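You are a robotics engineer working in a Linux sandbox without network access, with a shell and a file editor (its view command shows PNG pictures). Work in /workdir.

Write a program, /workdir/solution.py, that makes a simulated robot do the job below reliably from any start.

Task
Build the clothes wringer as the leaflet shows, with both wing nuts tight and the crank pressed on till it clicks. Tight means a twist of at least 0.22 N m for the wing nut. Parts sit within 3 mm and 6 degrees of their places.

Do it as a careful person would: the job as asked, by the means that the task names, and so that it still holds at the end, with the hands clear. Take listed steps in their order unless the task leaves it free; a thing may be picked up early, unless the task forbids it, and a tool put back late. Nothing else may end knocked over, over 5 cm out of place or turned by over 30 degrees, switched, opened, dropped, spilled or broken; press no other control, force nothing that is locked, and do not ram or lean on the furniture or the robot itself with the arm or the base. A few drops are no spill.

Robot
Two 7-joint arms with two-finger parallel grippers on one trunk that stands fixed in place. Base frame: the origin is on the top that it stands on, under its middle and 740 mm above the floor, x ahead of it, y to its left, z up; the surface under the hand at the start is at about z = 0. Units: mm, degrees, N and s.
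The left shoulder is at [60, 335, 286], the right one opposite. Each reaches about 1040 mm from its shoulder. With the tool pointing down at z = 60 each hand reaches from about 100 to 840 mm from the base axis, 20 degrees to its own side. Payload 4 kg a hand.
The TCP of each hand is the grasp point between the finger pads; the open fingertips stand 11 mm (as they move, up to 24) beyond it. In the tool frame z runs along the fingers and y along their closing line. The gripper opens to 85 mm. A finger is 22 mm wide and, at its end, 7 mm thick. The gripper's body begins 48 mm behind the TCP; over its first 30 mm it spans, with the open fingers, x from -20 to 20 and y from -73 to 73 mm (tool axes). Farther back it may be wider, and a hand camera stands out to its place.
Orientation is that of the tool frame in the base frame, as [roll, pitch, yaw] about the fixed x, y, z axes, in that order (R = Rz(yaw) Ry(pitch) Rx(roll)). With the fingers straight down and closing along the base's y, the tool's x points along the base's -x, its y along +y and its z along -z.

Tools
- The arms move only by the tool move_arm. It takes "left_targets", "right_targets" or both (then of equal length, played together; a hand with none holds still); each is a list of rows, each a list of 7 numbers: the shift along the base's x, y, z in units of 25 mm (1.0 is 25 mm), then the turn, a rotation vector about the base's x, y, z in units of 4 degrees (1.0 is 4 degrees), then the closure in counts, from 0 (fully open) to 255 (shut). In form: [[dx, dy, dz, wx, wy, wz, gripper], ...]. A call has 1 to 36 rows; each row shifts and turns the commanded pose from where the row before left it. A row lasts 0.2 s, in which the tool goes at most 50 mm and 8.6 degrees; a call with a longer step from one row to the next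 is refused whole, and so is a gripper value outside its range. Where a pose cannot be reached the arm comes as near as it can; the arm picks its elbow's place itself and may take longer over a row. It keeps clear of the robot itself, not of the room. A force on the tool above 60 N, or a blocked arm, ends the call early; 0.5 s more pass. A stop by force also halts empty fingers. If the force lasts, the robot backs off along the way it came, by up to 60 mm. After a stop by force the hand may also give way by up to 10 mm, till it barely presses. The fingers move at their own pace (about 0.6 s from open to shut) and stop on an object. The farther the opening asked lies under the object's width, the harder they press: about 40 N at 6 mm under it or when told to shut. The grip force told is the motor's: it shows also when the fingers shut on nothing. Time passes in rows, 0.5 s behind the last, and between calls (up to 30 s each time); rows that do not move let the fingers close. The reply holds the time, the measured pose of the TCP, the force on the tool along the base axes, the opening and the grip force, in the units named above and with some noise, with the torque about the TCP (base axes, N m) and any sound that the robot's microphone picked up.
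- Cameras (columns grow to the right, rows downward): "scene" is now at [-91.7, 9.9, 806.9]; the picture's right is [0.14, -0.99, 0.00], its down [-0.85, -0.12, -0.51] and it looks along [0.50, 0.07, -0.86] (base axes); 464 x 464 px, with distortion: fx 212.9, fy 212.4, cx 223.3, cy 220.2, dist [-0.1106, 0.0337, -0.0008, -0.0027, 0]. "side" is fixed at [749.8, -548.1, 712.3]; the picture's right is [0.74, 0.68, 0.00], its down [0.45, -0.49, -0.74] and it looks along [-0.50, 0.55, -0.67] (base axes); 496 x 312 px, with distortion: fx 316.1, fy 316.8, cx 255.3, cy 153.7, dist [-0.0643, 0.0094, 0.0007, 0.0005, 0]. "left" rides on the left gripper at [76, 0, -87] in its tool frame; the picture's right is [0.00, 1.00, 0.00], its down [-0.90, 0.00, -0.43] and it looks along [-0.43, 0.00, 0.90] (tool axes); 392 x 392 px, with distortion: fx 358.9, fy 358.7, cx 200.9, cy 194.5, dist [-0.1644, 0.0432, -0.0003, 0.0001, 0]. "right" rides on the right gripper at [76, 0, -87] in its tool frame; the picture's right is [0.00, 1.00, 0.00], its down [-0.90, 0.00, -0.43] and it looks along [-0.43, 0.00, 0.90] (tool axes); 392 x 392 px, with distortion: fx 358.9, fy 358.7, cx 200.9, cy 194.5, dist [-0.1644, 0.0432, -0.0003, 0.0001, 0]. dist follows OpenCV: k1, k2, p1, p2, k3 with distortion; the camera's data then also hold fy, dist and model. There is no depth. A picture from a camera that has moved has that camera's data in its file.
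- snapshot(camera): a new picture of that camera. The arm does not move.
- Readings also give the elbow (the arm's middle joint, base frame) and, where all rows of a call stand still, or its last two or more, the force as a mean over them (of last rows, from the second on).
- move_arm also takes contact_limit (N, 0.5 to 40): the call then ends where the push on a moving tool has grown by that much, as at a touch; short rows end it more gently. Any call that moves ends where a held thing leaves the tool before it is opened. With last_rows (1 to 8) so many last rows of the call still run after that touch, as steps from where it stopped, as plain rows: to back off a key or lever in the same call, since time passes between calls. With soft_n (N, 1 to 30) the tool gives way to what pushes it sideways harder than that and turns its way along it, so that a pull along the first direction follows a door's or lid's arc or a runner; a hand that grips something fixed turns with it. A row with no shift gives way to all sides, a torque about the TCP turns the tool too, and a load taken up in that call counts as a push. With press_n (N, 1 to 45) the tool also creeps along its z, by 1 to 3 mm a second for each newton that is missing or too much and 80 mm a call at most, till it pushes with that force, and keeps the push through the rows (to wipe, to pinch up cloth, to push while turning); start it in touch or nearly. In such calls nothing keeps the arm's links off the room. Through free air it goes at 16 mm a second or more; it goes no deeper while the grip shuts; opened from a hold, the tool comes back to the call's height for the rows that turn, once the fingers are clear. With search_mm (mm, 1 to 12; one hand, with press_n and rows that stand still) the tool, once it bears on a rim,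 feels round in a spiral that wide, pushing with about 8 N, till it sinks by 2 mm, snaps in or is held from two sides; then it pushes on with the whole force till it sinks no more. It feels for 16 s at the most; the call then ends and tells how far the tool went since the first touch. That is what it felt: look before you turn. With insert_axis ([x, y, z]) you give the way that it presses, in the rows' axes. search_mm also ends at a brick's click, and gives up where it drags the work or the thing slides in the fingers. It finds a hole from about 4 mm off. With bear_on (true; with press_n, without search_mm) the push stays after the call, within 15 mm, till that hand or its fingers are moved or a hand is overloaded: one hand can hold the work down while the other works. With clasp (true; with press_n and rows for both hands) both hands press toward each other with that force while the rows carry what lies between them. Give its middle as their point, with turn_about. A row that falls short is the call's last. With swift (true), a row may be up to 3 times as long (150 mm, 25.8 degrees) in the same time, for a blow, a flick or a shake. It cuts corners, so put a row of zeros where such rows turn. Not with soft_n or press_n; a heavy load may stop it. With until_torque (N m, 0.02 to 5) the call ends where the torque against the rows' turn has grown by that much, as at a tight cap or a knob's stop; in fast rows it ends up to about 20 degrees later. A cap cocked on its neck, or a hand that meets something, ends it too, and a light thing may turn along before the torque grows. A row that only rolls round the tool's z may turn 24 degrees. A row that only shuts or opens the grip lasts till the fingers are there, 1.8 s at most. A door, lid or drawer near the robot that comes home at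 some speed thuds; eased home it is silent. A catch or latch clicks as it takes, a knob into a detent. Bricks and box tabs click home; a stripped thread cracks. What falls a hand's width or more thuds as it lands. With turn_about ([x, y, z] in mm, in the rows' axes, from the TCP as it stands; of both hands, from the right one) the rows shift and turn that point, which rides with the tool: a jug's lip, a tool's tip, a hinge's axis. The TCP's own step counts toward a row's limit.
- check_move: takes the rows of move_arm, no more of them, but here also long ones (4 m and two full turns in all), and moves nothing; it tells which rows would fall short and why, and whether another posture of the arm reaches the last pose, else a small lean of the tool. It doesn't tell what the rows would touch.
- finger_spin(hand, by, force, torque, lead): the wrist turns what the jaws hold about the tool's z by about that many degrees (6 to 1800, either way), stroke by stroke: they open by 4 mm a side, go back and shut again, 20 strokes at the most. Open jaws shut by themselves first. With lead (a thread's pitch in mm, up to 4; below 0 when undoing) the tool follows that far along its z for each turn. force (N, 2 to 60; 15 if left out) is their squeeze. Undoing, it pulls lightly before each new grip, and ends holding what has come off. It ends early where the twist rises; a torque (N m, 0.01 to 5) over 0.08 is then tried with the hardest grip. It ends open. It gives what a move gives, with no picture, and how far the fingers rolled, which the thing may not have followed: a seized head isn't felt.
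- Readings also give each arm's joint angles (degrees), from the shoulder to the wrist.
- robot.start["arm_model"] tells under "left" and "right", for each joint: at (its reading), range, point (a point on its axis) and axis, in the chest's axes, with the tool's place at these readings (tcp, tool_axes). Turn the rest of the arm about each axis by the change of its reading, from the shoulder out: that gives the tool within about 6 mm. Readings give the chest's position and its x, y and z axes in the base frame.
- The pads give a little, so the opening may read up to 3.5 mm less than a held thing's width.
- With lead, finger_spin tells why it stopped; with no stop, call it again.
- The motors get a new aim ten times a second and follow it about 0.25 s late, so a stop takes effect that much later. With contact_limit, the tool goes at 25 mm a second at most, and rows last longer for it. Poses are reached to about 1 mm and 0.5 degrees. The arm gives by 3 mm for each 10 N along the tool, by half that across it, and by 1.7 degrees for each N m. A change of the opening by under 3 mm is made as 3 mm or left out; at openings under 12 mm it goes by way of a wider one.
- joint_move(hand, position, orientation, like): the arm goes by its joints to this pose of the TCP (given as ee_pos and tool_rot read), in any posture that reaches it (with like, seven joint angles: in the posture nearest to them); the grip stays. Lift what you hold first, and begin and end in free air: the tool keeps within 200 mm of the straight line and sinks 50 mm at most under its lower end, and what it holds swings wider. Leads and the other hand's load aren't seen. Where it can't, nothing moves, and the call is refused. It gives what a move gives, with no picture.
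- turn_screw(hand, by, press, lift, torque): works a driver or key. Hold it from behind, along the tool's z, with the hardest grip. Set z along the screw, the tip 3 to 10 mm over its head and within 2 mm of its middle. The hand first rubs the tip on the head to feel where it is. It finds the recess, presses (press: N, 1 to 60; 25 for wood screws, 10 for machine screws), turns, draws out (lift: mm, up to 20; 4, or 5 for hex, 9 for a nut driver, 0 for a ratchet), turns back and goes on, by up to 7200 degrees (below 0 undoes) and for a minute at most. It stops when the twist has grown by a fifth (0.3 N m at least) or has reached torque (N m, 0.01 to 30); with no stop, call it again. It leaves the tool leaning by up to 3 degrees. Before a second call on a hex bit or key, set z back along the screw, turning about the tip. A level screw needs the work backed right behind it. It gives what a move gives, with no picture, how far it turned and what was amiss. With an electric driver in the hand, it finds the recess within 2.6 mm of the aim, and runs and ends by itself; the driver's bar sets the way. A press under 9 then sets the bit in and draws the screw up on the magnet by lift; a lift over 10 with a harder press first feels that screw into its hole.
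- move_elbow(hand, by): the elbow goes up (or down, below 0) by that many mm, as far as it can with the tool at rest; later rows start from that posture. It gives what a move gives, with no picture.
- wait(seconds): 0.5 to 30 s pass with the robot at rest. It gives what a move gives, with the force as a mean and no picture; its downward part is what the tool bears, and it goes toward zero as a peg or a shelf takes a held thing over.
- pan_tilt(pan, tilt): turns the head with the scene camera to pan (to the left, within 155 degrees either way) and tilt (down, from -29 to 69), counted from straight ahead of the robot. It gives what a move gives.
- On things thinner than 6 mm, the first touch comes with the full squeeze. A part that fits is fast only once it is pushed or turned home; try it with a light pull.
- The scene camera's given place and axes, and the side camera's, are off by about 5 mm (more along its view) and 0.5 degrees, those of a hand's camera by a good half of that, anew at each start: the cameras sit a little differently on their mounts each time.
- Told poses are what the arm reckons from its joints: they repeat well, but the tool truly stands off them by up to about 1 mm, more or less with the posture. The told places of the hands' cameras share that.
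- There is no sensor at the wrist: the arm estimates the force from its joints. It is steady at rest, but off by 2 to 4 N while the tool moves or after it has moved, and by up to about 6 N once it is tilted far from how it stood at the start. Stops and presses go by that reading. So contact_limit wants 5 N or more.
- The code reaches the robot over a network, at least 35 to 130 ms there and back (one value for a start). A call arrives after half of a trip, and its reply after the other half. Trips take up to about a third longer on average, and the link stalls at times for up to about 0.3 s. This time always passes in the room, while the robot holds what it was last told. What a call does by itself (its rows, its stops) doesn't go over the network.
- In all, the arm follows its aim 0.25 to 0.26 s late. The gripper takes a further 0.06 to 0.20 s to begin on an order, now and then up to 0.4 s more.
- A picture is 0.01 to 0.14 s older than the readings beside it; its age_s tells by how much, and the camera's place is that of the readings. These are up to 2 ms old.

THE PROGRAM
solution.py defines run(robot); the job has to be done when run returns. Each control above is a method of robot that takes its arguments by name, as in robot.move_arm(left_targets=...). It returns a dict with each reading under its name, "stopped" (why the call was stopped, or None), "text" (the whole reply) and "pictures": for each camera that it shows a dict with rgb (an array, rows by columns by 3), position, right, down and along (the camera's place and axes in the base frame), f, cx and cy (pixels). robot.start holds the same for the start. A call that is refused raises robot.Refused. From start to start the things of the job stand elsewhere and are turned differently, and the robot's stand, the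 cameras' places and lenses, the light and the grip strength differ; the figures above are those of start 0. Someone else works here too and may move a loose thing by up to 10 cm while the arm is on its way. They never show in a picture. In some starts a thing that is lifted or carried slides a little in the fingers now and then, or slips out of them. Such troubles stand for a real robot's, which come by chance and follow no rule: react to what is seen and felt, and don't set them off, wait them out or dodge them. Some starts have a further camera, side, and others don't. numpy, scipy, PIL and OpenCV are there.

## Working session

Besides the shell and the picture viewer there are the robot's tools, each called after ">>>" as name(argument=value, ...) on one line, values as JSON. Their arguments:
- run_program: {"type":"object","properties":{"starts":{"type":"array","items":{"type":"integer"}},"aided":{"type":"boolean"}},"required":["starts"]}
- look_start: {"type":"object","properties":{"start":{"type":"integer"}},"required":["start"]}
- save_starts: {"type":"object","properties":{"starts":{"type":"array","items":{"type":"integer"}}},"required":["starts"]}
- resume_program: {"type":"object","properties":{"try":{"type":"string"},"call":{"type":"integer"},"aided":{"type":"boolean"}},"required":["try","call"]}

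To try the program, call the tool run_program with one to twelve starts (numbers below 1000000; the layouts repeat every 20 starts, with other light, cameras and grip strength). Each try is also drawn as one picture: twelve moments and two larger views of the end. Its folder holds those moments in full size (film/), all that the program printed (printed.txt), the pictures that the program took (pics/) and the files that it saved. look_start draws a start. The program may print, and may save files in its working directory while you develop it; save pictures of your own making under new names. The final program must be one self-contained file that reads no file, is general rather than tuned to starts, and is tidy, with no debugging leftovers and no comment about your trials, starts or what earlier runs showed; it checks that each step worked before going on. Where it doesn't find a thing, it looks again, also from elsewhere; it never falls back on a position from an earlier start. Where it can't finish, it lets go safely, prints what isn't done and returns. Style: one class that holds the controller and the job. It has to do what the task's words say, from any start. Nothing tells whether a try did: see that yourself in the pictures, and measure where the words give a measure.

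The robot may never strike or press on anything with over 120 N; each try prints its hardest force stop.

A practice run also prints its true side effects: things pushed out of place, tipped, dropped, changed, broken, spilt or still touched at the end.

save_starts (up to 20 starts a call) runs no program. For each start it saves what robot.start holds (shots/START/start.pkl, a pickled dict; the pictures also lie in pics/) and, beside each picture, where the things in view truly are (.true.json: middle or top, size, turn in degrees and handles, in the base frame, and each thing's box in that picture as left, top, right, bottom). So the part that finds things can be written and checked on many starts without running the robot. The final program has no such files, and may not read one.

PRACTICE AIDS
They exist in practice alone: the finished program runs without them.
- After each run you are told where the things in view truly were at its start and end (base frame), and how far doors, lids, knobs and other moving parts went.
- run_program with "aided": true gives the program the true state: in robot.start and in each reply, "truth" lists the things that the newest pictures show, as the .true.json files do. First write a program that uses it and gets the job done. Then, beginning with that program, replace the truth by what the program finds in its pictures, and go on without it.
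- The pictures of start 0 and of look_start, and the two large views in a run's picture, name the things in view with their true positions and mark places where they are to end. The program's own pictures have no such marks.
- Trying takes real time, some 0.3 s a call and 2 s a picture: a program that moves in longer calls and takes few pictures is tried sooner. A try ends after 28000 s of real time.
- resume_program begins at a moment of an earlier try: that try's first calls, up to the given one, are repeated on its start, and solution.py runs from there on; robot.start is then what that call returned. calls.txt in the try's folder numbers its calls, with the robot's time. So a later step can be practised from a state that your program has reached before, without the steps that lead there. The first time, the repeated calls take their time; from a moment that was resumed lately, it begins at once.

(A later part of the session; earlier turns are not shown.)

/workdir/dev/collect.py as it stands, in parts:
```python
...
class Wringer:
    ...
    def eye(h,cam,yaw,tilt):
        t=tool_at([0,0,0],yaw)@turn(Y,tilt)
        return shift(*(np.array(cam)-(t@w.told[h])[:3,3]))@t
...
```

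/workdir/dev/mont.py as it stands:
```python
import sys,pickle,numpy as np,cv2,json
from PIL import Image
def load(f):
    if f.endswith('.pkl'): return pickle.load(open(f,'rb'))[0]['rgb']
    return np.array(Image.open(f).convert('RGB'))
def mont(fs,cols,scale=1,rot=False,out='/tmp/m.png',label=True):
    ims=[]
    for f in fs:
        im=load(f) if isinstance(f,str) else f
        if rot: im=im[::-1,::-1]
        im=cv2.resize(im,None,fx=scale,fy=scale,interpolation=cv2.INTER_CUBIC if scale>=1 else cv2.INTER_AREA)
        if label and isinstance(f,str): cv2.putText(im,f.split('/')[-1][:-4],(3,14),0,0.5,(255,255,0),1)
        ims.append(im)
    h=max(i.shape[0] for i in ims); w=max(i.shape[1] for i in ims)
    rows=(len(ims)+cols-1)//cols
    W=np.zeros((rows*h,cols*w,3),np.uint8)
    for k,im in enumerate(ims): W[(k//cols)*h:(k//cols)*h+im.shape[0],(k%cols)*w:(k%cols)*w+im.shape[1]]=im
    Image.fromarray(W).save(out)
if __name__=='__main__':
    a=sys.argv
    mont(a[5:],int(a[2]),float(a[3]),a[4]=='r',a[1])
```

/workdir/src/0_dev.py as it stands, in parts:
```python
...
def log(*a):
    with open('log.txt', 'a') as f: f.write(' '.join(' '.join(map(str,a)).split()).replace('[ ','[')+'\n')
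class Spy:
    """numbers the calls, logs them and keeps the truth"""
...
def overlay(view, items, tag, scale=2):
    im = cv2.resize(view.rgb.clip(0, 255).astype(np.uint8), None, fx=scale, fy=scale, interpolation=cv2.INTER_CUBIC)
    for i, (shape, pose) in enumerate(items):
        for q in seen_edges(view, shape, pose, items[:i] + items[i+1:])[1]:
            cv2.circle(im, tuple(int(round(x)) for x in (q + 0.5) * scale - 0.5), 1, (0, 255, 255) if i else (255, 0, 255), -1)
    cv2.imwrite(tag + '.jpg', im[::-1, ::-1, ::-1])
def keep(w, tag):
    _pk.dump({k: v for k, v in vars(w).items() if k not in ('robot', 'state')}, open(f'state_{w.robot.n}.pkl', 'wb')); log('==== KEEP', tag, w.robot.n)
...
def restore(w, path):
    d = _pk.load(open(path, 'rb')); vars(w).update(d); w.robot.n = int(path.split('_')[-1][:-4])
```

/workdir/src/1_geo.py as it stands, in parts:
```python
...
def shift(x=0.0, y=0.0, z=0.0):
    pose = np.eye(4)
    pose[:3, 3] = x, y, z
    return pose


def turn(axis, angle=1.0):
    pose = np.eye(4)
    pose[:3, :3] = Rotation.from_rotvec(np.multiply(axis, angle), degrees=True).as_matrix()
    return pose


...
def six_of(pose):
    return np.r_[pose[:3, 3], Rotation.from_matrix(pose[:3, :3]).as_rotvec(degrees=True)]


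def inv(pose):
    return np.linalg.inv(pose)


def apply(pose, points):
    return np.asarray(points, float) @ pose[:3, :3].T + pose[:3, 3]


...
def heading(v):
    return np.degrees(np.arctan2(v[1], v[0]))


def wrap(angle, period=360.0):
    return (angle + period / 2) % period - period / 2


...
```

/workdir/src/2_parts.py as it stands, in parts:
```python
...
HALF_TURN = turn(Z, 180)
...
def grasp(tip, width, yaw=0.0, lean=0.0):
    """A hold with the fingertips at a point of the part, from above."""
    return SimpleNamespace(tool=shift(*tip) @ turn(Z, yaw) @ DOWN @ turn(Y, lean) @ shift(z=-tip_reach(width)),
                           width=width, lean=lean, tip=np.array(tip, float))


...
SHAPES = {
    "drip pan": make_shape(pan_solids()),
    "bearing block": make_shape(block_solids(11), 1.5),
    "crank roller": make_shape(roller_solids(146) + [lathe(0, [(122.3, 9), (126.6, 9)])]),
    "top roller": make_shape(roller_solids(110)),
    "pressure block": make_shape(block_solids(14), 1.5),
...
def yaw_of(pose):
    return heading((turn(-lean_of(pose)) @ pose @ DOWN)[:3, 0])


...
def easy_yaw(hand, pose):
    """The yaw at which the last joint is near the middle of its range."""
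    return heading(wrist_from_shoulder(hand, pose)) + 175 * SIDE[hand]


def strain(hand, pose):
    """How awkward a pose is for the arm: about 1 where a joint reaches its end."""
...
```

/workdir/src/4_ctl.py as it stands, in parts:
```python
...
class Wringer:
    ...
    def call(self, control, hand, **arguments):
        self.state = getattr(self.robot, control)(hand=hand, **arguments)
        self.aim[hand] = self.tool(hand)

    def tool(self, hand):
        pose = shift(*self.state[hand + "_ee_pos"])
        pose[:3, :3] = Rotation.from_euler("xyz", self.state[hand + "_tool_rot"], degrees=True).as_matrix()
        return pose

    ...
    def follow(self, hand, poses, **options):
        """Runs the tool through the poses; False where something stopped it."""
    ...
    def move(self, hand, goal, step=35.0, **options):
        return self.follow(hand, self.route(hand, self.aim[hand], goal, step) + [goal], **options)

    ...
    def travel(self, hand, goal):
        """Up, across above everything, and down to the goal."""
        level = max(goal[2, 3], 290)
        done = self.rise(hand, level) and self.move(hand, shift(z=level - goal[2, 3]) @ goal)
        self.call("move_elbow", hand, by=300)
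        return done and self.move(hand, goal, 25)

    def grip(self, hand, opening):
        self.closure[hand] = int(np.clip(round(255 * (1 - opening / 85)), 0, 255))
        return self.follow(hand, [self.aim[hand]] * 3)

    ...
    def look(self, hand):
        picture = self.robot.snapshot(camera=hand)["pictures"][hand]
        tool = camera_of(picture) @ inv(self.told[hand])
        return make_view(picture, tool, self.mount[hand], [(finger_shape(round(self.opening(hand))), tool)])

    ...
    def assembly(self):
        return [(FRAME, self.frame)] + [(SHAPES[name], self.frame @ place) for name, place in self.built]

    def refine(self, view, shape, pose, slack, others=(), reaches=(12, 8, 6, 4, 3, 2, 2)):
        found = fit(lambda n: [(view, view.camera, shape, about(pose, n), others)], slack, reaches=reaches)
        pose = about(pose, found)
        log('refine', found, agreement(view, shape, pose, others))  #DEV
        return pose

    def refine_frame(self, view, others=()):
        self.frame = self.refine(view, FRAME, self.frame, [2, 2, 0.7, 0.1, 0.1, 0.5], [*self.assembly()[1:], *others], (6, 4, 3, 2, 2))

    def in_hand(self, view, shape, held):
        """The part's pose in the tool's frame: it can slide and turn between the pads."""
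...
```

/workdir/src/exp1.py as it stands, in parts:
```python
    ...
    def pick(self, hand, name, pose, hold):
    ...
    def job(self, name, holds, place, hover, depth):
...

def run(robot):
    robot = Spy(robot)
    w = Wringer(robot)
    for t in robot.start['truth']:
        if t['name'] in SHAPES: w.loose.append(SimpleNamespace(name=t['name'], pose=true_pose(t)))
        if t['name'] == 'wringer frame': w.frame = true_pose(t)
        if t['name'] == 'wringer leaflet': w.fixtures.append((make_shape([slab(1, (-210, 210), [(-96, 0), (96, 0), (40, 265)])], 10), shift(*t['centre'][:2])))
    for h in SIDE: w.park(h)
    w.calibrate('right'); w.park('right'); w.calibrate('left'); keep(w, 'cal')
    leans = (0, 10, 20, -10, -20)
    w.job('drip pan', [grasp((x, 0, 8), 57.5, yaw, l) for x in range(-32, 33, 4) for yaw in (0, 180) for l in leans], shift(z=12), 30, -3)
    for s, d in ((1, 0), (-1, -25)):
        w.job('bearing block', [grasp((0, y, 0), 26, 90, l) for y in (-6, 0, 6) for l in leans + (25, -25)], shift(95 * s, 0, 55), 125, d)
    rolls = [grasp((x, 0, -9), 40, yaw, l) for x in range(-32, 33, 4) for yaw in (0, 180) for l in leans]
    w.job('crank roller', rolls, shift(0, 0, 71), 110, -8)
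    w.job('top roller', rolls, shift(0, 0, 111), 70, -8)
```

View /tmp/m.png

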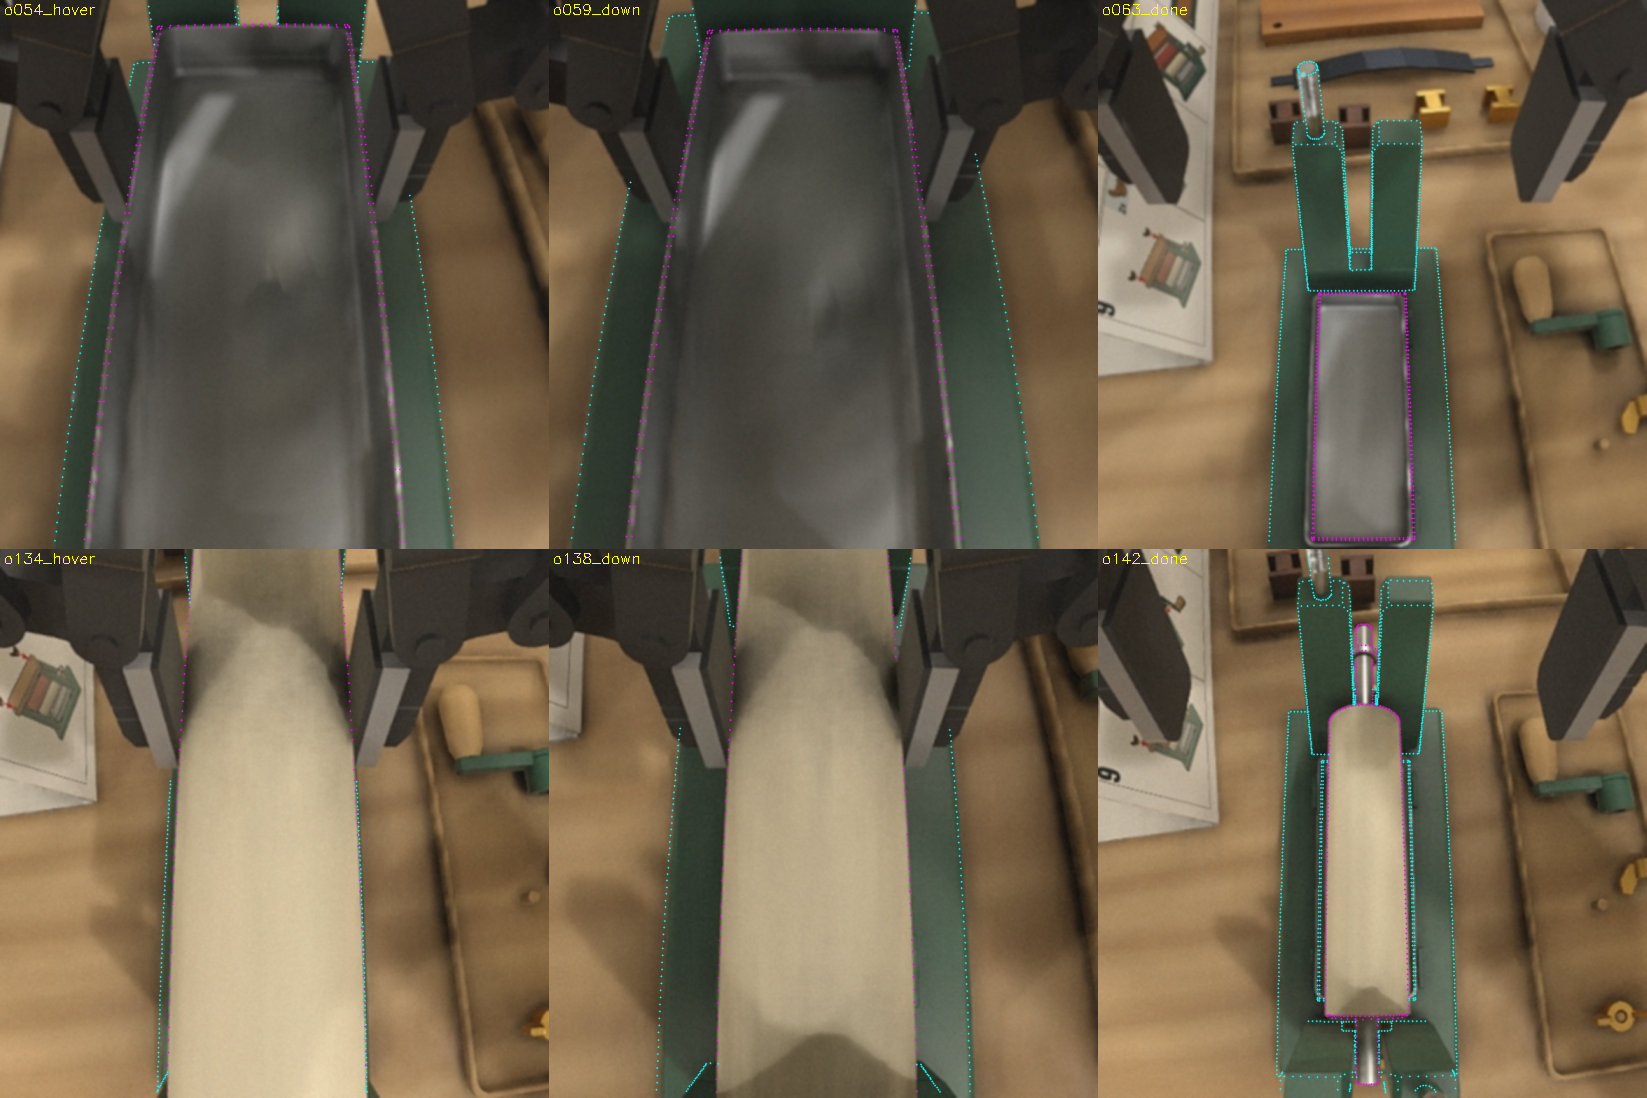

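```bash
cd /workdir/src; python3 - <<'E'
s=open('exp1.py').read()
a=s.index("def run(robot)")
s=s[:a]+'''def run(robot):
    robot = Spy(robot)
    w = Wringer.__new__(Wringer); w.robot = robot; w.state = robot.r.move_arm(left_targets=[[0]*7])
    restore(w, '/workdir/runs/010_start3/state_168.pkl'); robot.n += 1
    w.built[3:] = [(n, shift(z=1) @ p) for n, p in w.built[3:]]
    leans = (0, 10, 20, -10, -20)
    for s in (1, -1):
        w.job('pressure block', [grasp((0, y, z), 26, 90, l) for y in (-6, 0, 6) for z in (2, 5) for l in leans], shift(95 * s, 0, 131), 50, -5)
    w.job('leaf spring', [grasp((x, 0, 5), 26, 0, l) for x in (-10, 0, 10) for l in leans], shift(0, 0, 145), 35, -5)
    w.job('top bar', [grasp((x, 0, 5), 58, 0, l) for x in (-10, 0, 10) for l in (20,)], shift(0, 0, 166), 46, -3)
    for t in robot.truth: log(t)
'''
open('exp3.py','w').write(s)
s=open('0_dev.py').read()
s=s.replace("    cv2.imwrite(tag + '.jpg', im[::-1, ::-1, ::-1])","    cv2.imwrite(tag + '.jpg', im[::-1, ::-1, ::-1])\n    _pk.dump(dict(rgb=view.rgb.astype(np.uint8), tool=view.tool, camera=view.camera, focal=view.focal, centre=view.centre, dist=view.dist, poses=[p for _, p in items]), open(tag + '.pkl', 'wb'))")
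open('0_dev.py','w').write(s)
E
cat 1_geo.py 0_dev.py 2_parts.py 3_vis.py 4_ctl.py exp3.py > ../solution.py; tail -3 ../runs/010_start3/calls.txt
```

```text
166 311.5 s move_arm
167 313.2 s move_arm
168 313.3 s snapshot
```

>>> resume_program(try="010_start3", call=168, aided=true)

```text
start 3: the program ran to its end; ended at 481 s after 107 calls; force stops 0; side effects: none; picture: runs/011_start3/film.png
truly, at the start (base frame, mm): wringer frame middle [343.0, 42.0, 101.0], turned -97.0 degrees; drip pan middle [280.0, 293.0, 15.0], turned 0.0 degrees; bearing block middle [187.0, -205.0, 15.0], turned -90.0 degrees; pressure block middle [317.0, -191.0, 18.0], turned -95.0 degrees; bearing block middle [249.0, -205.0, 15.0], turned -90.0 degrees; pressure block middle [373.0, -205.0, 18.0], turned -90.0 degrees; crank roller middle [280.0, 441.0, 24.0], turned -90.0 degrees; top roller middle [265.0, 371.0, 24.0], turned -90.0 degrees; leaf spring middle [280.0, -269.0, 13.0], turned 0.0 degrees; top bar middle [280.0, -351.0, 12.0], turned 0.0 degrees; wing nut middle [197.0, 155.0, 16.0], turned -3.0 degrees; wing nut middle [156.0, 70.0, 13.0], turned 175.0 degrees; wringer crank middle [188.0, -14.0, 17.0], turned -4.0 degrees; wringer leaflet middle [535.0, -220.0, 133.0], turned -90.0 degrees; roller tray middle [280.0, 365.0, 7.0], turned -90.0 degrees; wringer tray middle [280.0, -285.0, 7.0], turned -90.0 degrees
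truly, at the end (base frame, mm): wringer frame middle [343.0, 42.0, 101.0], turned -97.0 degrees; drip pan middle [344.0, 41.0, 26.0], turned 82.0 degrees; bearing block middle [331.0, -53.0, 56.0], turned -97.0 degrees; pressure block middle [332.0, -52.0, 132.0], turned -97.0 degrees; bearing block middle [356.0, 137.0, 56.0], turned 83.0 degrees; pressure block middle [355.0, 137.0, 132.0], turned -97.0 degrees; crank roller middle [342.0, 25.0, 73.0], turned 173.0 degrees; top roller middle [344.0, 42.0, 112.0], turned 172.0 degrees; leaf spring middle [343.0, 42.0, 155.0], turned 82.0 degrees; top bar middle [344.0, 43.0, 174.0], turned -97.0 degrees; wing nut middle [197.0, 155.0, 16.0], turned -3.0 degrees; wing nut middle [156.0, 70.0, 13.0], turned 175.0 degrees; wringer crank middle [188.0, -14.0, 17.0], turned -4.0 degrees; crank tray middle [191.0, 55.0, 8.0], turned -93.0 degrees; wringer leaflet middle [535.0, -220.0, 133.0], turned -90.0 degrees; roller tray middle [280.0, 366.0, 7.0], turned -90.0 degrees
```

```bash
cd /workdir; D=$(ls -d runs/*/ | tail -1); echo $D; grep -v '^#' $D/log.txt | cut -c1-200; grep -E 'stopped|reach|sound|heard' $D/log.txt | cut -c1-200
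```

```text
runs/011_start3/
plan pressure block 0.42249442531465486 left [0. 6. 5.] 10 yaws 174.99999999999997 172.55030472931486 (0, np.float64(20.65275391779117), np.float64(4.828828982937118))
refine [0.22 0.36 0.03 -0.01 -0.02 0.04] (0.9172413793103448, 145)
in hand [-0.66 -0.2 0.95 -0.05 -0.34 0.01] (0.7796610169491526, 236)
in hand [0.19 -0.06 -0.25 -0.14 -0.12 0.14] (0.7721518987341772, 237)
refine [-0.64 0.2 -0.06 0. 0.05 0.02] (0.8109452736318408, 201)
rest at [0.3 0.11 1.17 -0.05 0.17 -0.01]
in hand [0.22 0.03 -0.1 0.15 0.18 -0.24] (0.4765957446808511, 235)
refine [-0.02 0.77 1.35 -0.44 -0.1 0.64] (0.8362068965517241, 116)
seen at [0.76 0.12 1.35 -0.15 0.42 0.64]
TRUE {'name': 'pressure block', 'centre': [331.0, -52.0, 132.0], 'size': [26.0, 26.0, 28.0], 'yaw': -97.0, 'tilt': 2, 'foot_top_z': [118.0, 147.0]} [95.22 -0.13 132.79]
TRUE {'name': 'pressure block', 'centre': [373.0, -205.0, 18.0], 'size': [26.0, 26.0, 28.0], 'yaw': -90.0, 'tilt': 0, 'foot_top_z': [4.0, 32.0]} [241.5 61.27 18.77]
==== KEEP pressure block 195
plan pressure block 0.4812953466445884 right [0. 6. 5.] 0 yaws 180.0 172.57188556088903 (0, np.float64(24.499999999999986), np.float64(4.1467943862407175))
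refine [1.46 1.33 -0.33 0.05 0.06 -0.21] (0.8007968127490039, 251)
in hand [-1.67 -0.21 1.15 0.04 -0.44 -0.24] (0.808695652173913, 230)
in hand [-0.22 0.01 0.46 -0.02 -0.02 0.03] (0.7991266375545851, 229)
refine [0.26 0.84 -0.27 0.01 0.03 -0.21] (0.8057142857142857, 350)
rest at [0.24 -0.3 48.01 0. -0.07 -0.25]
in hand [-0.1 0.01 0.21 0.01 -0.2 0.02] (0.7729257641921398, 229)
refine [0.25 0.36 1.41 0.25 -0.17 1.19] (0.6022099447513812, 181)
seen at [0.39 -0.2 1.41 -0.13 -0.27 1.19]
TRUE {'name': 'pressure block', 'centre': [331.0, -52.0, 132.0], 'size': [26.0, 26.0, 28.0], 'yaw': -97.0, 'tilt': 2, 'foot_top_z': [118.0, 147.0]} [96.07 -0.01 133.07]
TRUE {'name': 'pressure block', 'centre': [355.0, 137.0, 132.0], 'size': [26.0, 26.0, 28.0], 'yaw': -97.0, 'tilt': 1, 'foot_top_z': [118.0, 146.0]} [-94.44 -1.34 133.06]
==== KEEP pressure block 223
plan leaf spring 0.2459603332256641 right [-10. 0. 5.] -10 yaws 180.0 -97.6352888517213 (0, np.float64(24.23244677856296), np.float64(14.060305912714746))
refine [1.66 1. -0.61 0. 0.01 0.08] (0.9787234042553191, 188)
in hand [-1.31 0.22 0.92 -0.08 -0.51 -0.08] (0.9540229885057471, 174)
in hand [0.05 -0.09 -0.9 -0. 0.33 -0.17] (0.8850574712643678, 174)
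refine [0.52 -0.33 -0.3 -0.01 0. 0.33] (0.8225806451612904, 248)
rest at [-0.72 -0.07 1.84 0.15 -0.08 -0.04]
in hand [-0.17 0.1 0.41 0.01 -0.1 0.09] (0.8670520231213873, 173)
refine [0.05 0.21 0.4 -0.72 -0.45 -0.22] (0.9521276595744681, 188)
seen at [-0.21 0.02 0.4 0.54 -0.66 -0.22]
TRUE {'name': 'leaf spring', 'centre': [344.0, 42.0, 155.0], 'size': [212.0, 26.0, 17.0], 'yaw': 82.0, 'tilt': 1, 'foot_top_z': [146.0, 163.0]} [0.94 -0.19 156.36]
==== KEEP leaf spring 249
plan top bar 0.7269638384100072 right [10. 0. 5.] 20 yaws 0.0 -97.30973361156948 (0, 30.0, np.float64(16.999999999999943))
refine [1.32 0.9 -0.21 -0.01 -0.03 -0.05] (0.9912663755458515, 229)
in hand [-0.31 0.03 0.37 0.02 0.18 -0.09] (0.9777777777777777, 90)
in hand [-0.04 0.03 0.04 0. -0.06 -0.04] (0.9560439560439561, 91)
refine [0. 0. 0. 0. 0. 0.] (0.0, 0)
rest at [0.32 0.04 0.97 0.03 0.1 0.28]
in hand [0. -0.01 -0. -0. -0.03 0.01] (0.9560439560439561, 91)
refine [0.23 0.49 1.41 0.02 -0.07 0.27] (0.9142857142857143, 175)
seen at [-0.51 0.16 1.41 0.07 0.03 0.27]
TRUE {'name': 'top bar', 'centre': [344.0, 43.0, 174.0], 'size': [220.0, 58.0, 16.0], 'yaw': -97.0, 'tilt': 0, 'foot_top_z': [166.0, 182.0]} [-0.04 -0.33 175.36]
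==== KEEP top bar 275
{'name': 'wringer frame', 'centre': [343.0, 42.0, 101.0], 'size': [244.0, 110.0, 202.0], 'yaw': -97.0, 'tilt': 0, 'foot_top_z': [0.0, 202.0]}
{'name': 'drip pan', 'centre': [344.0, 41.0, 26.0], 'size': [150.0, 58.0, 22.0], 'yaw': 82.0, 'tilt': 0, 'foot_top_z': [15.0, 37.0]}
{'name': 'bearing block', 'centre': [331.0, -53.0, 56.0], 'size': [26.0, 26.0, 22.0], 'yaw': -97.0, 'tilt': 0, 'foot_top_z': [45.0, 67.0]}
{'name': 'pressure block', 'centre': [332.0, -52.0, 132.0], 'size': [26.0, 26.0, 28.0], 'yaw': -97.0, 'tilt': 1, 'foot_top_z': [118.0, 146.0]}
{'name': 'bearing block', 'centre': [356.0, 137.0, 56.0], 'size': [26.0, 26.0, 22.0], 'yaw': 83.0, 'tilt': 0, 'foot_top_z': [45.0, 67.0]}
{'name': 'pressure block', 'centre': [355.0, 137.0, 132.0], 'size': [26.0, 26.0, 28.0], 'yaw': -97.0, 'tilt': 1, 'foot_top_z': [118.0, 146.0]}
{'name': 'crank roller', 'centre': [342.0, 25.0, 73.0], 'size': [40.0, 40.0, 256.0], 'yaw': 173.0, 'tilt': 90, 'foot_top_z': [51.0, 94.0]}
{'name': 'top roller', 'centre': [344.0, 42.0, 112.0], 'size': [40.0, 40.0, 220.0], 'yaw': 172.0, 'tilt': 90, 'foot_top_z': [91.0, 134.0]}
{'name': 'leaf spring', 'centre': [343.0, 42.0, 155.0], 'size': [212.0, 26.0, 17.0], 'yaw': 82.0, 'tilt': 1, 'foot_top_z': [146.0, 163.0]}
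{'name': 'top bar', 'centre': [344.0, 43.0, 174.0], 'size': [220.0, 58.0, 16.0], 'yaw': -97.0, 'tilt': 0, 'foot_top_z': [166.0, 182.0]}
{'name': 'wing nut', 'centre': [197.0, 155.0, 16.0], 'size': [40.0, 18.0, 23.0], 'yaw': -3.0, 'tilt': 0, 'foot_top_z': [4.0, 27.0]}
{'name': 'wing nut', 'centre': [156.0, 70.0, 13.0], 'size': [40.0, 18.0, 23.0], 'yaw': 175.0, 'tilt': 90, 'foot_top_z': [4.0, 22.0]}
{'name': 'wringer crank', 'centre': [188.0, -14.0, 17.0], 'size': [72.0, 24.0, 70.0], 'yaw': -4.0, 'tilt': 85, 'foot_top_z': [-2.0, 35.0]}
{'name': 'crank tray', 'centre': [191.0, 55.0, 8.0], 'size': [270.0, 100.0, 16.0], 'yaw': -93.0, 'tilt': 0, 'foot_top_z': [0.0, 16.0]}
{'name': 'wringer leaflet', 'centre': [535.0, -220.0, 133.0], 'size': [420.0, 193.0, 265.0], 'yaw': -90.0, 'tilt': 0, 'foot_top_z': [0.0, 265.0]}
{'name': 'roller tray', 'centre': [280.0, 366.0, 7.0], 'size': [250.0, 280.0, 14.0], 'yaw': -90.0, 'tilt': 0, 'foot_top_z': [0.0, 14.0]}
#190 t350/31 13 l {'contact_limit': 6} [322.1 -50.4 160.9] [180. -10.5 -7.3] F [-2. -0.4 1.7] T [0.29 -0.14 -0.01] o 25.6 38.7 j [16 104 2 44 -52] stopped in row 11 (left hand): the force on the tool 
#218 t393/65 15 r {'contact_limit': 8} [352.4 138.3 209.1] [180. -0.5 -8.1] F [0.5 -1.8 -0.5] T [0.02 -0.11 0.26] o 25.6 39.3 j [-11 72 8 71 -72] stopped in row 3 (right hand): the force on the tool c
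#244 t433/100 13 r {'contact_limit': 6} [346.3 58.5 174. ] [-180. 9.9 82.3] F [1.4 -0.8 2.1] T [0.22 0.05 0.25] o 25.6 39.2 j [-9 81 10 72 20] stopped in row 9 (right hand): the force on the tool chan
#270 t476/138 14 r {'contact_limit': 6} [342.2 25.9 189.3] [179.9 -20.2 83.1] F [-0.1 -1.2 0.7] T [0.04 0.22 0.29] o 57.9 39.5 j [-15 113 -14 34 49] stopped in row 13 (right hand): the force on the to
```

```bash
cd /workdir/src; python3 - <<'E'
s=open('exp1.py').read()
a=s.index("def run(robot)")
s=s[:a]+'''def run(robot):
    robot = Spy(robot)
    w = Wringer.__new__(Wringer); w.robot = robot; w.state = robot.r.move_arm(left_targets=[[0]*7])
    restore(w, '/workdir/runs/011_start3/state_275.pkl'); robot.n += 1
    name='wing nut'; shape=SHAPES[name]
    part = [p for p in w.loose if p.name == name and p.pose[2,2]>0.9][0]
    hand='right'; hold=grasp((0,0,5),40,90)
    pose=min([part.pose@t for t in (np.eye(4),HALF_TURN)],key=lambda p:strain(hand,p@hold.tool))
    held=w.pick(hand,name,pose,hold)
    places=[shift(95,18,202)@turn(Z,a) for a in range(0,360,10)]
    place=min(places,key=lambda p:abs(wrap(yaw_of(w.frame@p@hold.tool)-easy_yaw(hand,w.frame@p@hold.tool)-60)))
    goal = lambda z: shift(z=z) @ w.frame @ place @ inv(held)
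    w.travel(hand, goal(20))
    view = w.look(hand)
    held = w.in_hand(view, shape, held)
    w.refine_frame(view, [(shape, view.tool @ held)])
    overlay(view, [(shape, view.tool @ held)] + w.assembly(), f'o{robot.n:03d}_hover')
    w.move(hand, goal(10)); w.move(hand, goal(8))
    w.move(hand, goal(-12), 1, contact_limit=6)
    log('rest at', six_of(inv(w.frame @ place) @ w.tool(hand) @ held))
    def see():
        view = w.look(hand); overlay(view, [(shape, view.tool @ held)] + w.assembly(), f'o{robot.n:03d}_see')
        for t in robot.truth:
            if t['name'] == name and t['centre'][2]>100: log('TRUE', t, apply(inv(w.frame), t['centre']))
    see(); keep(w,'on stud')
    for i in range(2):
        w.call('finger_spin',hand,by=360,force=30,lead=2,torque=0.3); log(w.state['text'][-700:]); see()
'''
open('exp3.py','w').write(s)
E
cat 1_geo.py 0_dev.py 2_parts.py 3_vis.py 4_ctl.py exp3.py > ../solution.py; tail -1 ../runs/011_start3/calls.txt
```

```text
275 481.1 s snapshot
```

>>> resume_program(try="011_start3", call=275, aided=true)

```text
start 3: the program ran to its end; ended at 562 s after 26 calls; force stops 0; side effects: wr nut0 is still touched; picture: runs/012_start3/film.png
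truly, at the start (base frame, mm): wringer frame middle [343.0, 42.0, 101.0], turned -97.0 degrees; drip pan middle [280.0, 293.0, 15.0], turned 0.0 degrees; bearing block middle [187.0, -205.0, 15.0], turned -90.0 degrees; pressure block middle [317.0, -191.0, 18.0], turned -95.0 degrees; bearing block middle [249.0, -205.0, 15.0], turned -90.0 degrees; pressure block middle [373.0, -205.0, 18.0], turned -90.0 degrees; crank roller middle [280.0, 441.0, 24.0], turned -90.0 degrees; top roller middle [265.0, 371.0, 24.0], turned -90.0 degrees; leaf spring middle [280.0, -269.0, 13.0], turned 0.0 degrees; top bar middle [280.0, -351.0, 12.0], turned 0.0 degrees; wing nut middle [197.0, 155.0, 16.0], turned -3.0 degrees; wing nut middle [156.0, 70.0, 13.0], turned 175.0 degrees; wringer crank middle [188.0, -14.0, 17.0], turned -4.0 degrees; wringer leaflet middle [535.0, -220.0, 133.0], turned -90.0 degrees; roller tray middle [280.0, 365.0, 7.0], turned -90.0 degrees; wringer tray middle [280.0, -285.0, 7.0], turned -90.0 degrees
truly, at the end (base frame, mm): wringer frame middle [343.0, 42.0, 101.0], turned -97.0 degrees; drip pan middle [344.0, 41.0, 26.0], turned 82.0 degrees; bearing block middle [331.0, -53.0, 56.0], turned -97.0 degrees; pressure block middle [331.0, -52.0, 132.0], turned -97.0 degrees; pressure block middle [355.0, 137.0, 132.0], turned -97.0 degrees; crank roller middle [342.0, 25.0, 73.0], turned 173.0 degrees; top roller middle [344.0, 42.0, 112.0], turned 173.0 degrees; leaf spring middle [343.0, 42.0, 155.0], turned 82.0 degrees; top bar middle [344.0, 43.0, 174.0], turned -97.0 degrees; wing nut middle [349.0, -55.0, 201.0], turned 3.0 degrees; wing nut middle [155.0, 70.0, 13.0], turned 175.0 degrees; wringer crank middle [188.0, -14.0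, 17.0], turned -4.0 degrees; wringer leaflet middle [535.0, -220.0, 133.0], turned -90.0 degrees; crank tray middle [191.0, 55.0, 8.0], turned -93.0 degrees; wringer tray middle [280.0, -285.0, 7.0], turned -90.0 degrees; roller tray middle [280.0, 366.0, 7.0], turned -90.0 degrees
```

```bash
cd /workdir; D=$(ls -d runs/*/ | tail -1); echo $D; tail -28 $D/log.txt | cut -c1-900; cd $D;  python3 ../../dev/mont.py /tmp/m.png 3 0.65 n o*.jpg
```

```text
runs/012_start3/
#284 t493/8 2 r [197.9 157.1 67.3] [-179.8 0.1 87. ] F [1.1 -1.3 -1.6] T [0.1 0.02 0.17] o 52.5 0.0 j [-13 92 12 46 3]
#285 t495/10 10 r {'contact_limit': 8} [197.5 157.2 31.9] [-179.9 0.1 87.1] F [0. -1.3 0. ] T [0.28 0.06 0.24] o 52.5 0.1 j [-12 93 13 42 2]
#286 t498/12 3 r [197.5 157.4 32.3] [-179.9 0.1 87.1] F [0.11 -1.09 0.38] T [0.26 0.11 0.24] o 40.0 39.3 j [-12 93 13 42 2]
#287 t500/15 8 r [197.1 156.6 100.3] [-179.9 0. 87.1] F [1.1 0.5 -2.3] T [-0.11 0.07 0.18] o 40.0 39.3 j [-14 91 12 51 3]
#288 snap right
in hand [-0.44 0.05 0.31 0.01 -0.72 -0. ] (0.85, 160)
#289 t502/18 9 r [196.8 156.7 290.3] [-179.9 0.1 87.1] F [0.7 -0.8 -2.3] T [0.04 -0.01 0.13] o 40.0 38.7 j [-17 72 8 80 6]
#290 t505/21 9 r [349.8 -53.3 289.6] [180. -0.6 112.8] F [-1.6 1.2 -0.8] T [-0.3 -0.15 0.25] o 40.0 39.2 j [-19 93 4 72 65]
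#291 t506/21 move_elbow r {'by': 300} [350.1 -53.1 289.7] [180. -0.6 112.8] F [-1.3 1.2 -0.7] T [-0.27 -0.13 0.25] o 40.0 38.5 j [-19 93 4 72 65]
#292 t507/23 3 r [350. -53. 248.3] [180. -0.7 112.8] F [-0.5 -0.4 1.4] T [-0.12 0.06 0.22] o 40.0 38.9 j [-19 99 5 65 64]
#293 snap right
in hand [-0.28 0.05 0.51 -0.06 0.1 0.06] (0.81875, 160)
refine [0.37 0.21 -0.08 0.01 -0.01 -0.07] (0.696, 125)
#294 t508/24 2 r [349.1 -52.5 238.9] [180. -0.6 112.8] F [1.1 -1.6 0. ] T [0. 0.31 0.21] o 40.0 38.6 j [-19 100 6 63 64]
#295 t509/25 2 r [350.5 -52.1 237.5] [180. -0.6 112.8] F [0.9 -1.3 0.1] T [0.03 0.24 0.18] o 40.0 39.1 j [-17 100 5 63 64]
#296 t512/29 22 r {'contact_limit': 6} [350.2 -52.1 230.3] [-179.9 -0.6 112.8] F [0.9 -1. 0.5] T [-0.04 0.31 0.23] o 40.0 38.8 j [-17 101 5 62 64] stopped in row 11 (right hand): the force on the tool changed by as much as was asked; the commanded pose now
rest at [-0.39 -0.24 1.42 0.02 0.04 -0.16]
#297 snap right
TRUE {'name': 'wing nut', 'centre': [350.0, -54.0, 213.0], 'size': [40.0, 18.0, 23.0], 'yaw': 22.0, 'tilt': 1, 'foot_top_z': [202.0, 225.0]} [95.62 17.77 214.44]
==== KEEP on stud 297
#298 t539/64 finger_spin r {'by': 360, 'force': 30, 'lead': 2, 'torque': 0.3} [349.5 -51.2 228.9] [-179.5 0.3 2.9] F [0.62 -1.01 -0.26] T [0.13 -0.03 0.06] o 15.7 39.4 j [37 102 -13 63 -27] the grip shut on nothing ['fingers rolled: 290.0', 'strokes: 2']
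, 0.07] left_torque: [0.34, -0.32, -0.04] left_opening: 85.1 left_grip_force: 0.0 left_joint angles: [32.0, -3.6, 57.0, 102.4, 3.2, 79.7, 114.5] left_elbow: [45.8, 348.0, 706.0] right_ee_pos: [349.5, -51.2, 228.9] right_tool_rot: [-179.5, 0.3, 2.9] right_contact_force: [0.7, -1.9, -0.6] right_mean force: [0.62, -1.01, -0.26] right_torque: [0.13, -0.03, 0.06] right_opening: 15.7 right_grip_force: 39.4 right_joint angles: [70.8, 19.0, 36.6, 102.1, -13.3, 63.0, -26.8] right_elbow: [112.0, -199.1, 682.1] chest position: [-0.0, -0.1, 285.6] chest axes: [[1.0, 0.0, 0.0], [0.0, 1.0, 0.0], [0.0, 0.0, 1.0]] head pan, tilt: [3.2, 58.3] fingers rolled: 290.0 strokes: 2 stopped: the grip shut on nothing
#299 snap right
TRUE {'name': 'wing nut', 'centre': [349.0, -45.0, 206.0], 'size': [40.0, 18.0, 23.0], 'yaw': 93.0, 'tilt': 51, 'foot_top_z': [183.0, 229.0]} [86.82 15.63 207.44]
#300 t562/107 finger_spin r {'by': 360, 'force': 30, 'lead': 2, 'torque': 0.3} [350.4 -53.8 230.6] [-179.9 0.3 3.2] F [0.5 -2.42 1.06] T [0.03 0.02 0.11] o 3.8 36.0 j [36 102 -12 63 -27] the grip shut on nothing ['fingers rolled: 180.0', 'strokes: 2']
0.87, -0.02] left_torque: [0.32, -0.33, -0.05] left_opening: 85.1 left_grip_force: 0.1 left_joint angles: [32.0, -3.6, 57.0, 102.4, 3.2, 79.7, 114.5] left_elbow: [45.8, 348.0, 706.0] right_ee_pos: [350.4, -53.8, 230.6] right_tool_rot: [-179.9, 0.3, 3.2] right_contact_force: [0.6, -2.6, 1.1] right_mean force: [0.5, -2.42, 1.06] right_torque: [0.03, 0.02, 0.11] right_opening: 3.8 right_grip_force: 36.0 right_joint angles: [70.1, 18.8, 35.7, 101.9, -12.4, 63.4, -27.0] right_elbow: [113.1, -202.0, 682.9] chest position: [-0.0, -0.1, 285.6] chest axes: [[1.0, 0.0, 0.0], [0.0, 1.0, 0.0], [0.0, 0.0, 1.0]] head pan, tilt: [3.2, 58.3] fingers rolled: 180.0 strokes: 2 stopped: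 the grip shut on nothing
#301 snap right
TRUE {'name': 'wing nut', 'centre': [349.0, -55.0, 201.0], 'size': [40.0, 18.0, 23.0], 'yaw': 3.0, 'tilt': 0, 'foot_top_z': [190.0, 213.0]} [96.74 16.91 202.44]
```

View /tmp/m.png

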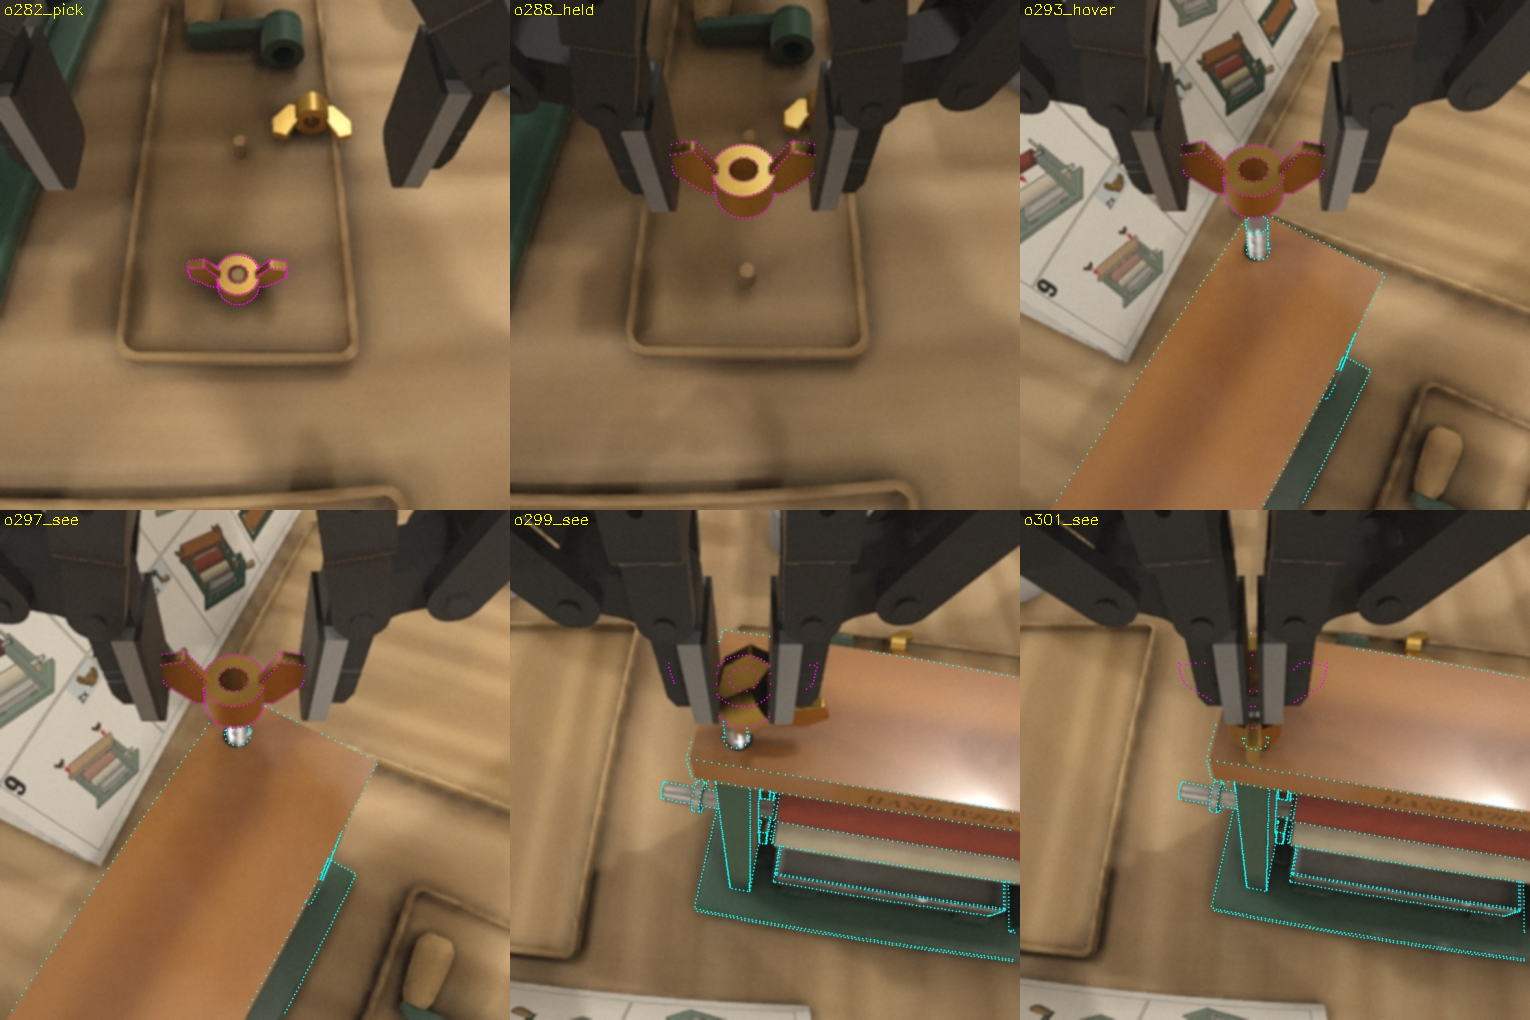

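```bash
cd /workdir/src; python3 - <<'E'
s=open('exp1.py').read()
a=s.index("def run(robot)")
s=s[:a]+'''def run(robot):
    robot = Spy(robot)
    w = Wringer.__new__(Wringer); w.robot = robot; w.state = robot.r.move_arm(left_targets=[[0]*7])
    restore(w, '/workdir/runs/012_start3/state_297.pkl'); robot.n += 1
    name='wing nut'; shape=SHAPES[name]; hand='right'
    def see():
        view = w.look(hand); overlay(view, w.assembly(), f'o{robot.n:03d}_see')
        for t in robot.truth:
            if t['name'] == name and t['centre'][2]>100: log('TRUE', t, apply(inv(w.frame), t['centre']))
    def roll(by,dz=0,**o):
        n=int(np.ceil(abs(by)/15)); a=w.aim[hand]
        return w.follow(hand,[a@turn(Z,by*i/n)@shift(z=dz*i/n) for i in range(1,n+1)],**o)
    for i in range(4):
        roll(60,press_n=6)
    see()
    for i in range(3): w.move(hand,shift(z=1)@w.aim[hand])
    see()
'''
open('exp3.py','w').write(s)
E
cat 1_geo.py 0_dev.py 2_parts.py 3_vis.py 4_ctl.py exp3.py > ../solution.py
```

```text
(no output)
```

>>> resume_program(try="012_start3", call=297, aided=true)

```text
start 3: the program ran to its end; ended at 525 s after 10 calls; force stops 0; side effects: wr nut0 is still touched; picture: runs/013_start3/film.png
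truly, at the start (base frame, mm): wringer frame middle [343.0, 42.0, 101.0], turned -97.0 degrees; drip pan middle [280.0, 293.0, 15.0], turned 0.0 degrees; bearing block middle [187.0, -205.0, 15.0], turned -90.0 degrees; pressure block middle [317.0, -191.0, 18.0], turned -95.0 degrees; bearing block middle [249.0, -205.0, 15.0], turned -90.0 degrees; pressure block middle [373.0, -205.0, 18.0], turned -90.0 degrees; crank roller middle [280.0, 441.0, 24.0], turned -90.0 degrees; top roller middle [265.0, 371.0, 24.0], turned -90.0 degrees; leaf spring middle [280.0, -269.0, 13.0], turned 0.0 degrees; top bar middle [280.0, -351.0, 12.0], turned 0.0 degrees; wing nut middle [197.0, 155.0, 16.0], turned -3.0 degrees; wing nut middle [156.0, 70.0, 13.0], turned 175.0 degrees; wringer crank middle [188.0, -14.0, 17.0], turned -4.0 degrees; wringer leaflet middle [535.0, -220.0, 133.0], turned -90.0 degrees; roller tray middle [280.0, 365.0, 7.0], turned -90.0 degrees; wringer tray middle [280.0, -285.0, 7.0], turned -90.0 degrees
truly, at the end (base frame, mm): wringer frame middle [343.0, 42.0, 101.0], turned -97.0 degrees; drip pan middle [344.0, 41.0, 26.0], turned 82.0 degrees; bearing block middle [331.0, -53.0, 56.0], turned -97.0 degrees; pressure block middle [332.0, -52.0, 132.0], turned -97.0 degrees; pressure block middle [355.0, 137.0, 132.0], turned -97.0 degrees; crank roller middle [342.0, 25.0, 73.0], turned 173.0 degrees; top roller middle [344.0, 42.0, 112.0], turned 173.0 degrees; leaf spring middle [343.0, 42.0, 155.0], turned 82.0 degrees; top bar middle [344.0, 43.0, 174.0], turned -97.0 degrees; wing nut middle [349.0, -55.0, 201.0], turned 143.0 degrees; wing nut middle [155.0, 70.0, 13.0], turned 175.0 degrees; wringer crank middle [188.0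, -14.0, 17.0], turned -4.0 degrees; wringer leaflet middle [535.0, -220.0, 133.0], turned -90.0 degrees; crank tray middle [191.0, 55.0, 8.0], turned -93.0 degrees; wringer tray middle [280.0, -285.0, 7.0], turned -90.0 degrees; roller tray middle [280.0, 366.0, 7.0], turned -90.0 degrees
```

```bash
cd /workdir; D=$(ls -d runs/*/ | tail -1); echo $D; tail -28 $D/log.txt | cut -c1-300
```

```text
runs/013_start3/
#299 t515/6 4 r {'press_n': 6} [350.4 -52.4 221.1] [-179.2 -0.1 52.9] F [-1.5 -3.6 0.5] T [-0.15 -0.1 0.12] o 40.0 39.3 j [-6 102 1 60 8]
#300 t517/10 4 r {'press_n': 6} [351.1 -54.1 218. ] [-179.8 0.4 -7.2] F [0.8 -8. 6.5] T [-0.18 0.16 0.12] o 40.0 39.1 j [6 102 -3 60 -48]
#301 t520/15 4 r {'press_n': 6} [350.1 -54.8 217.8] [-179.9 0.2 -66.8] F [-2.5 -7.4 5.8] T [-0.2 -0.21 0.2 ] o 40.0 39.2 j [17 103 -6 60 -104]
#302 t522/19 4 r {'press_n': 6} [348.8 -54.9 217.6] [179.9 0. -127. ] F [-1.8 -9.8 6.9] T [-0.11 0.13 0.32] o 40.0 39.0 j [29 104 -10 60 -159]
#303 snap right
TRUE {'name': 'wing nut', 'centre': [349.0, -55.0, 201.0], 'size': [40.0, 18.0, 23.0], 'yaw': 143.0, 'tilt': 0, 'foot_top_z': [189.0, 212.0]} [96.74 16.91 202.44]
#304 t523/22 2 r [348.8 -54.9 217.6] [-180. -0.2 -127.2] F [-1.3 -9.8 4.4] T [0.08 0.14 0.32] o 40.0 38.5 j [29 103 -10 61 -160]
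#305 t524/24 2 r [348.8 -54.8 217.6] [-180. -0.2 -127.2] F [-0.8 -9.4 2.4] T [0.04 0.14 0.29] o 40.0 39.1 j [29 103 -10 61 -160]
#306 t525/26 2 r [348.8 -54.8 217.6] [-179.9 -0.3 -127.2] F [-0.6 -9. 0.4] T [0.05 0.13 0.27] o 40.0 38.9 j [29 103 -10 61 -160]
#307 snap right
TRUE {'name': 'wing nut', 'centre': [349.0, -55.0, 201.0], 'size': [40.0, 18.0, 23.0], 'yaw': 143.0, 'tilt': 0, 'foot_top_z': [189.0, 212.0]} [96.74 16.91 202.44]
```

```bash
cd /workdir/src; python3 - <<'E'
s=open('exp1.py').read()
a=s.index("def run(robot)")
s=s[:a]+'''def run(robot):
    robot = Spy(robot)
    w = Wringer.__new__(Wringer); w.robot = robot; w.state = robot.r.move_arm(left_targets=[[0]*7])
    restore(w, '/workdir/runs/012_start3/state_297.pkl'); robot.n = 308
    name='wing nut'; shape=SHAPES[name]; hand='right'; hold=grasp((0,0,5),40,90)
    def see():
        view = w.look(hand); overlay(view, w.assembly(), f'o{robot.n:03d}_see')
        for t in robot.truth:
            if t['name'] == name and t['centre'][2]>100: log('TRUE', t)
        return view
    def roll(by,dz=0,step=20,**o):
        n=int(np.ceil(abs(by)/step)); a=w.aim[hand]
        return w.follow(hand,[a@turn(Z,by*i/n)@shift(z=dz*i/n) for i in range(1,n+1)],**o)
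    w.aim[hand]=w.tool(hand)
    nut=w.tool(hand)@inv(hold.tool)
    w.grip(hand,52); w.aim[hand]=w.tool(hand)
    roll(-180); nut=nut@HALF_TURN
    view=see(); nut=shift(*nut[:3,3])@turn(Z,heading(nut[:3,0]))
    nut=w.refine(view,shape,nut,[2,2,1,.1,.1,3]); log(nut[:3,3])
    w.move(hand,nut@hold.tool); w.move(hand,nut@hold.tool)
    for i in range(18):
        w.grip(hand,32)
        a=w.aim[hand]
        ok=roll(180,0.625,15,until_torque=0.35)
        if not ok: break
        w.grip(hand,52); w.aim[hand]=w.tool(hand)
        b=shift(z=-0.625)@a; w.follow(hand,[b@turn(Z,180-20*k) for k in range(1,10)]+[b])
        if i%4==3: see()
    see(); keep(w,'tight')
    for i in range(4): roll(2,0,1); w.call('wait',hand,seconds=1) if 0 else None
    see()
'''
open('exp3.py','w').write(s)
E
cat 1_geo.py 0_dev.py 2_parts.py 3_vis.py 4_ctl.py exp3.py > ../solution.py
```

```text
(no output)
```

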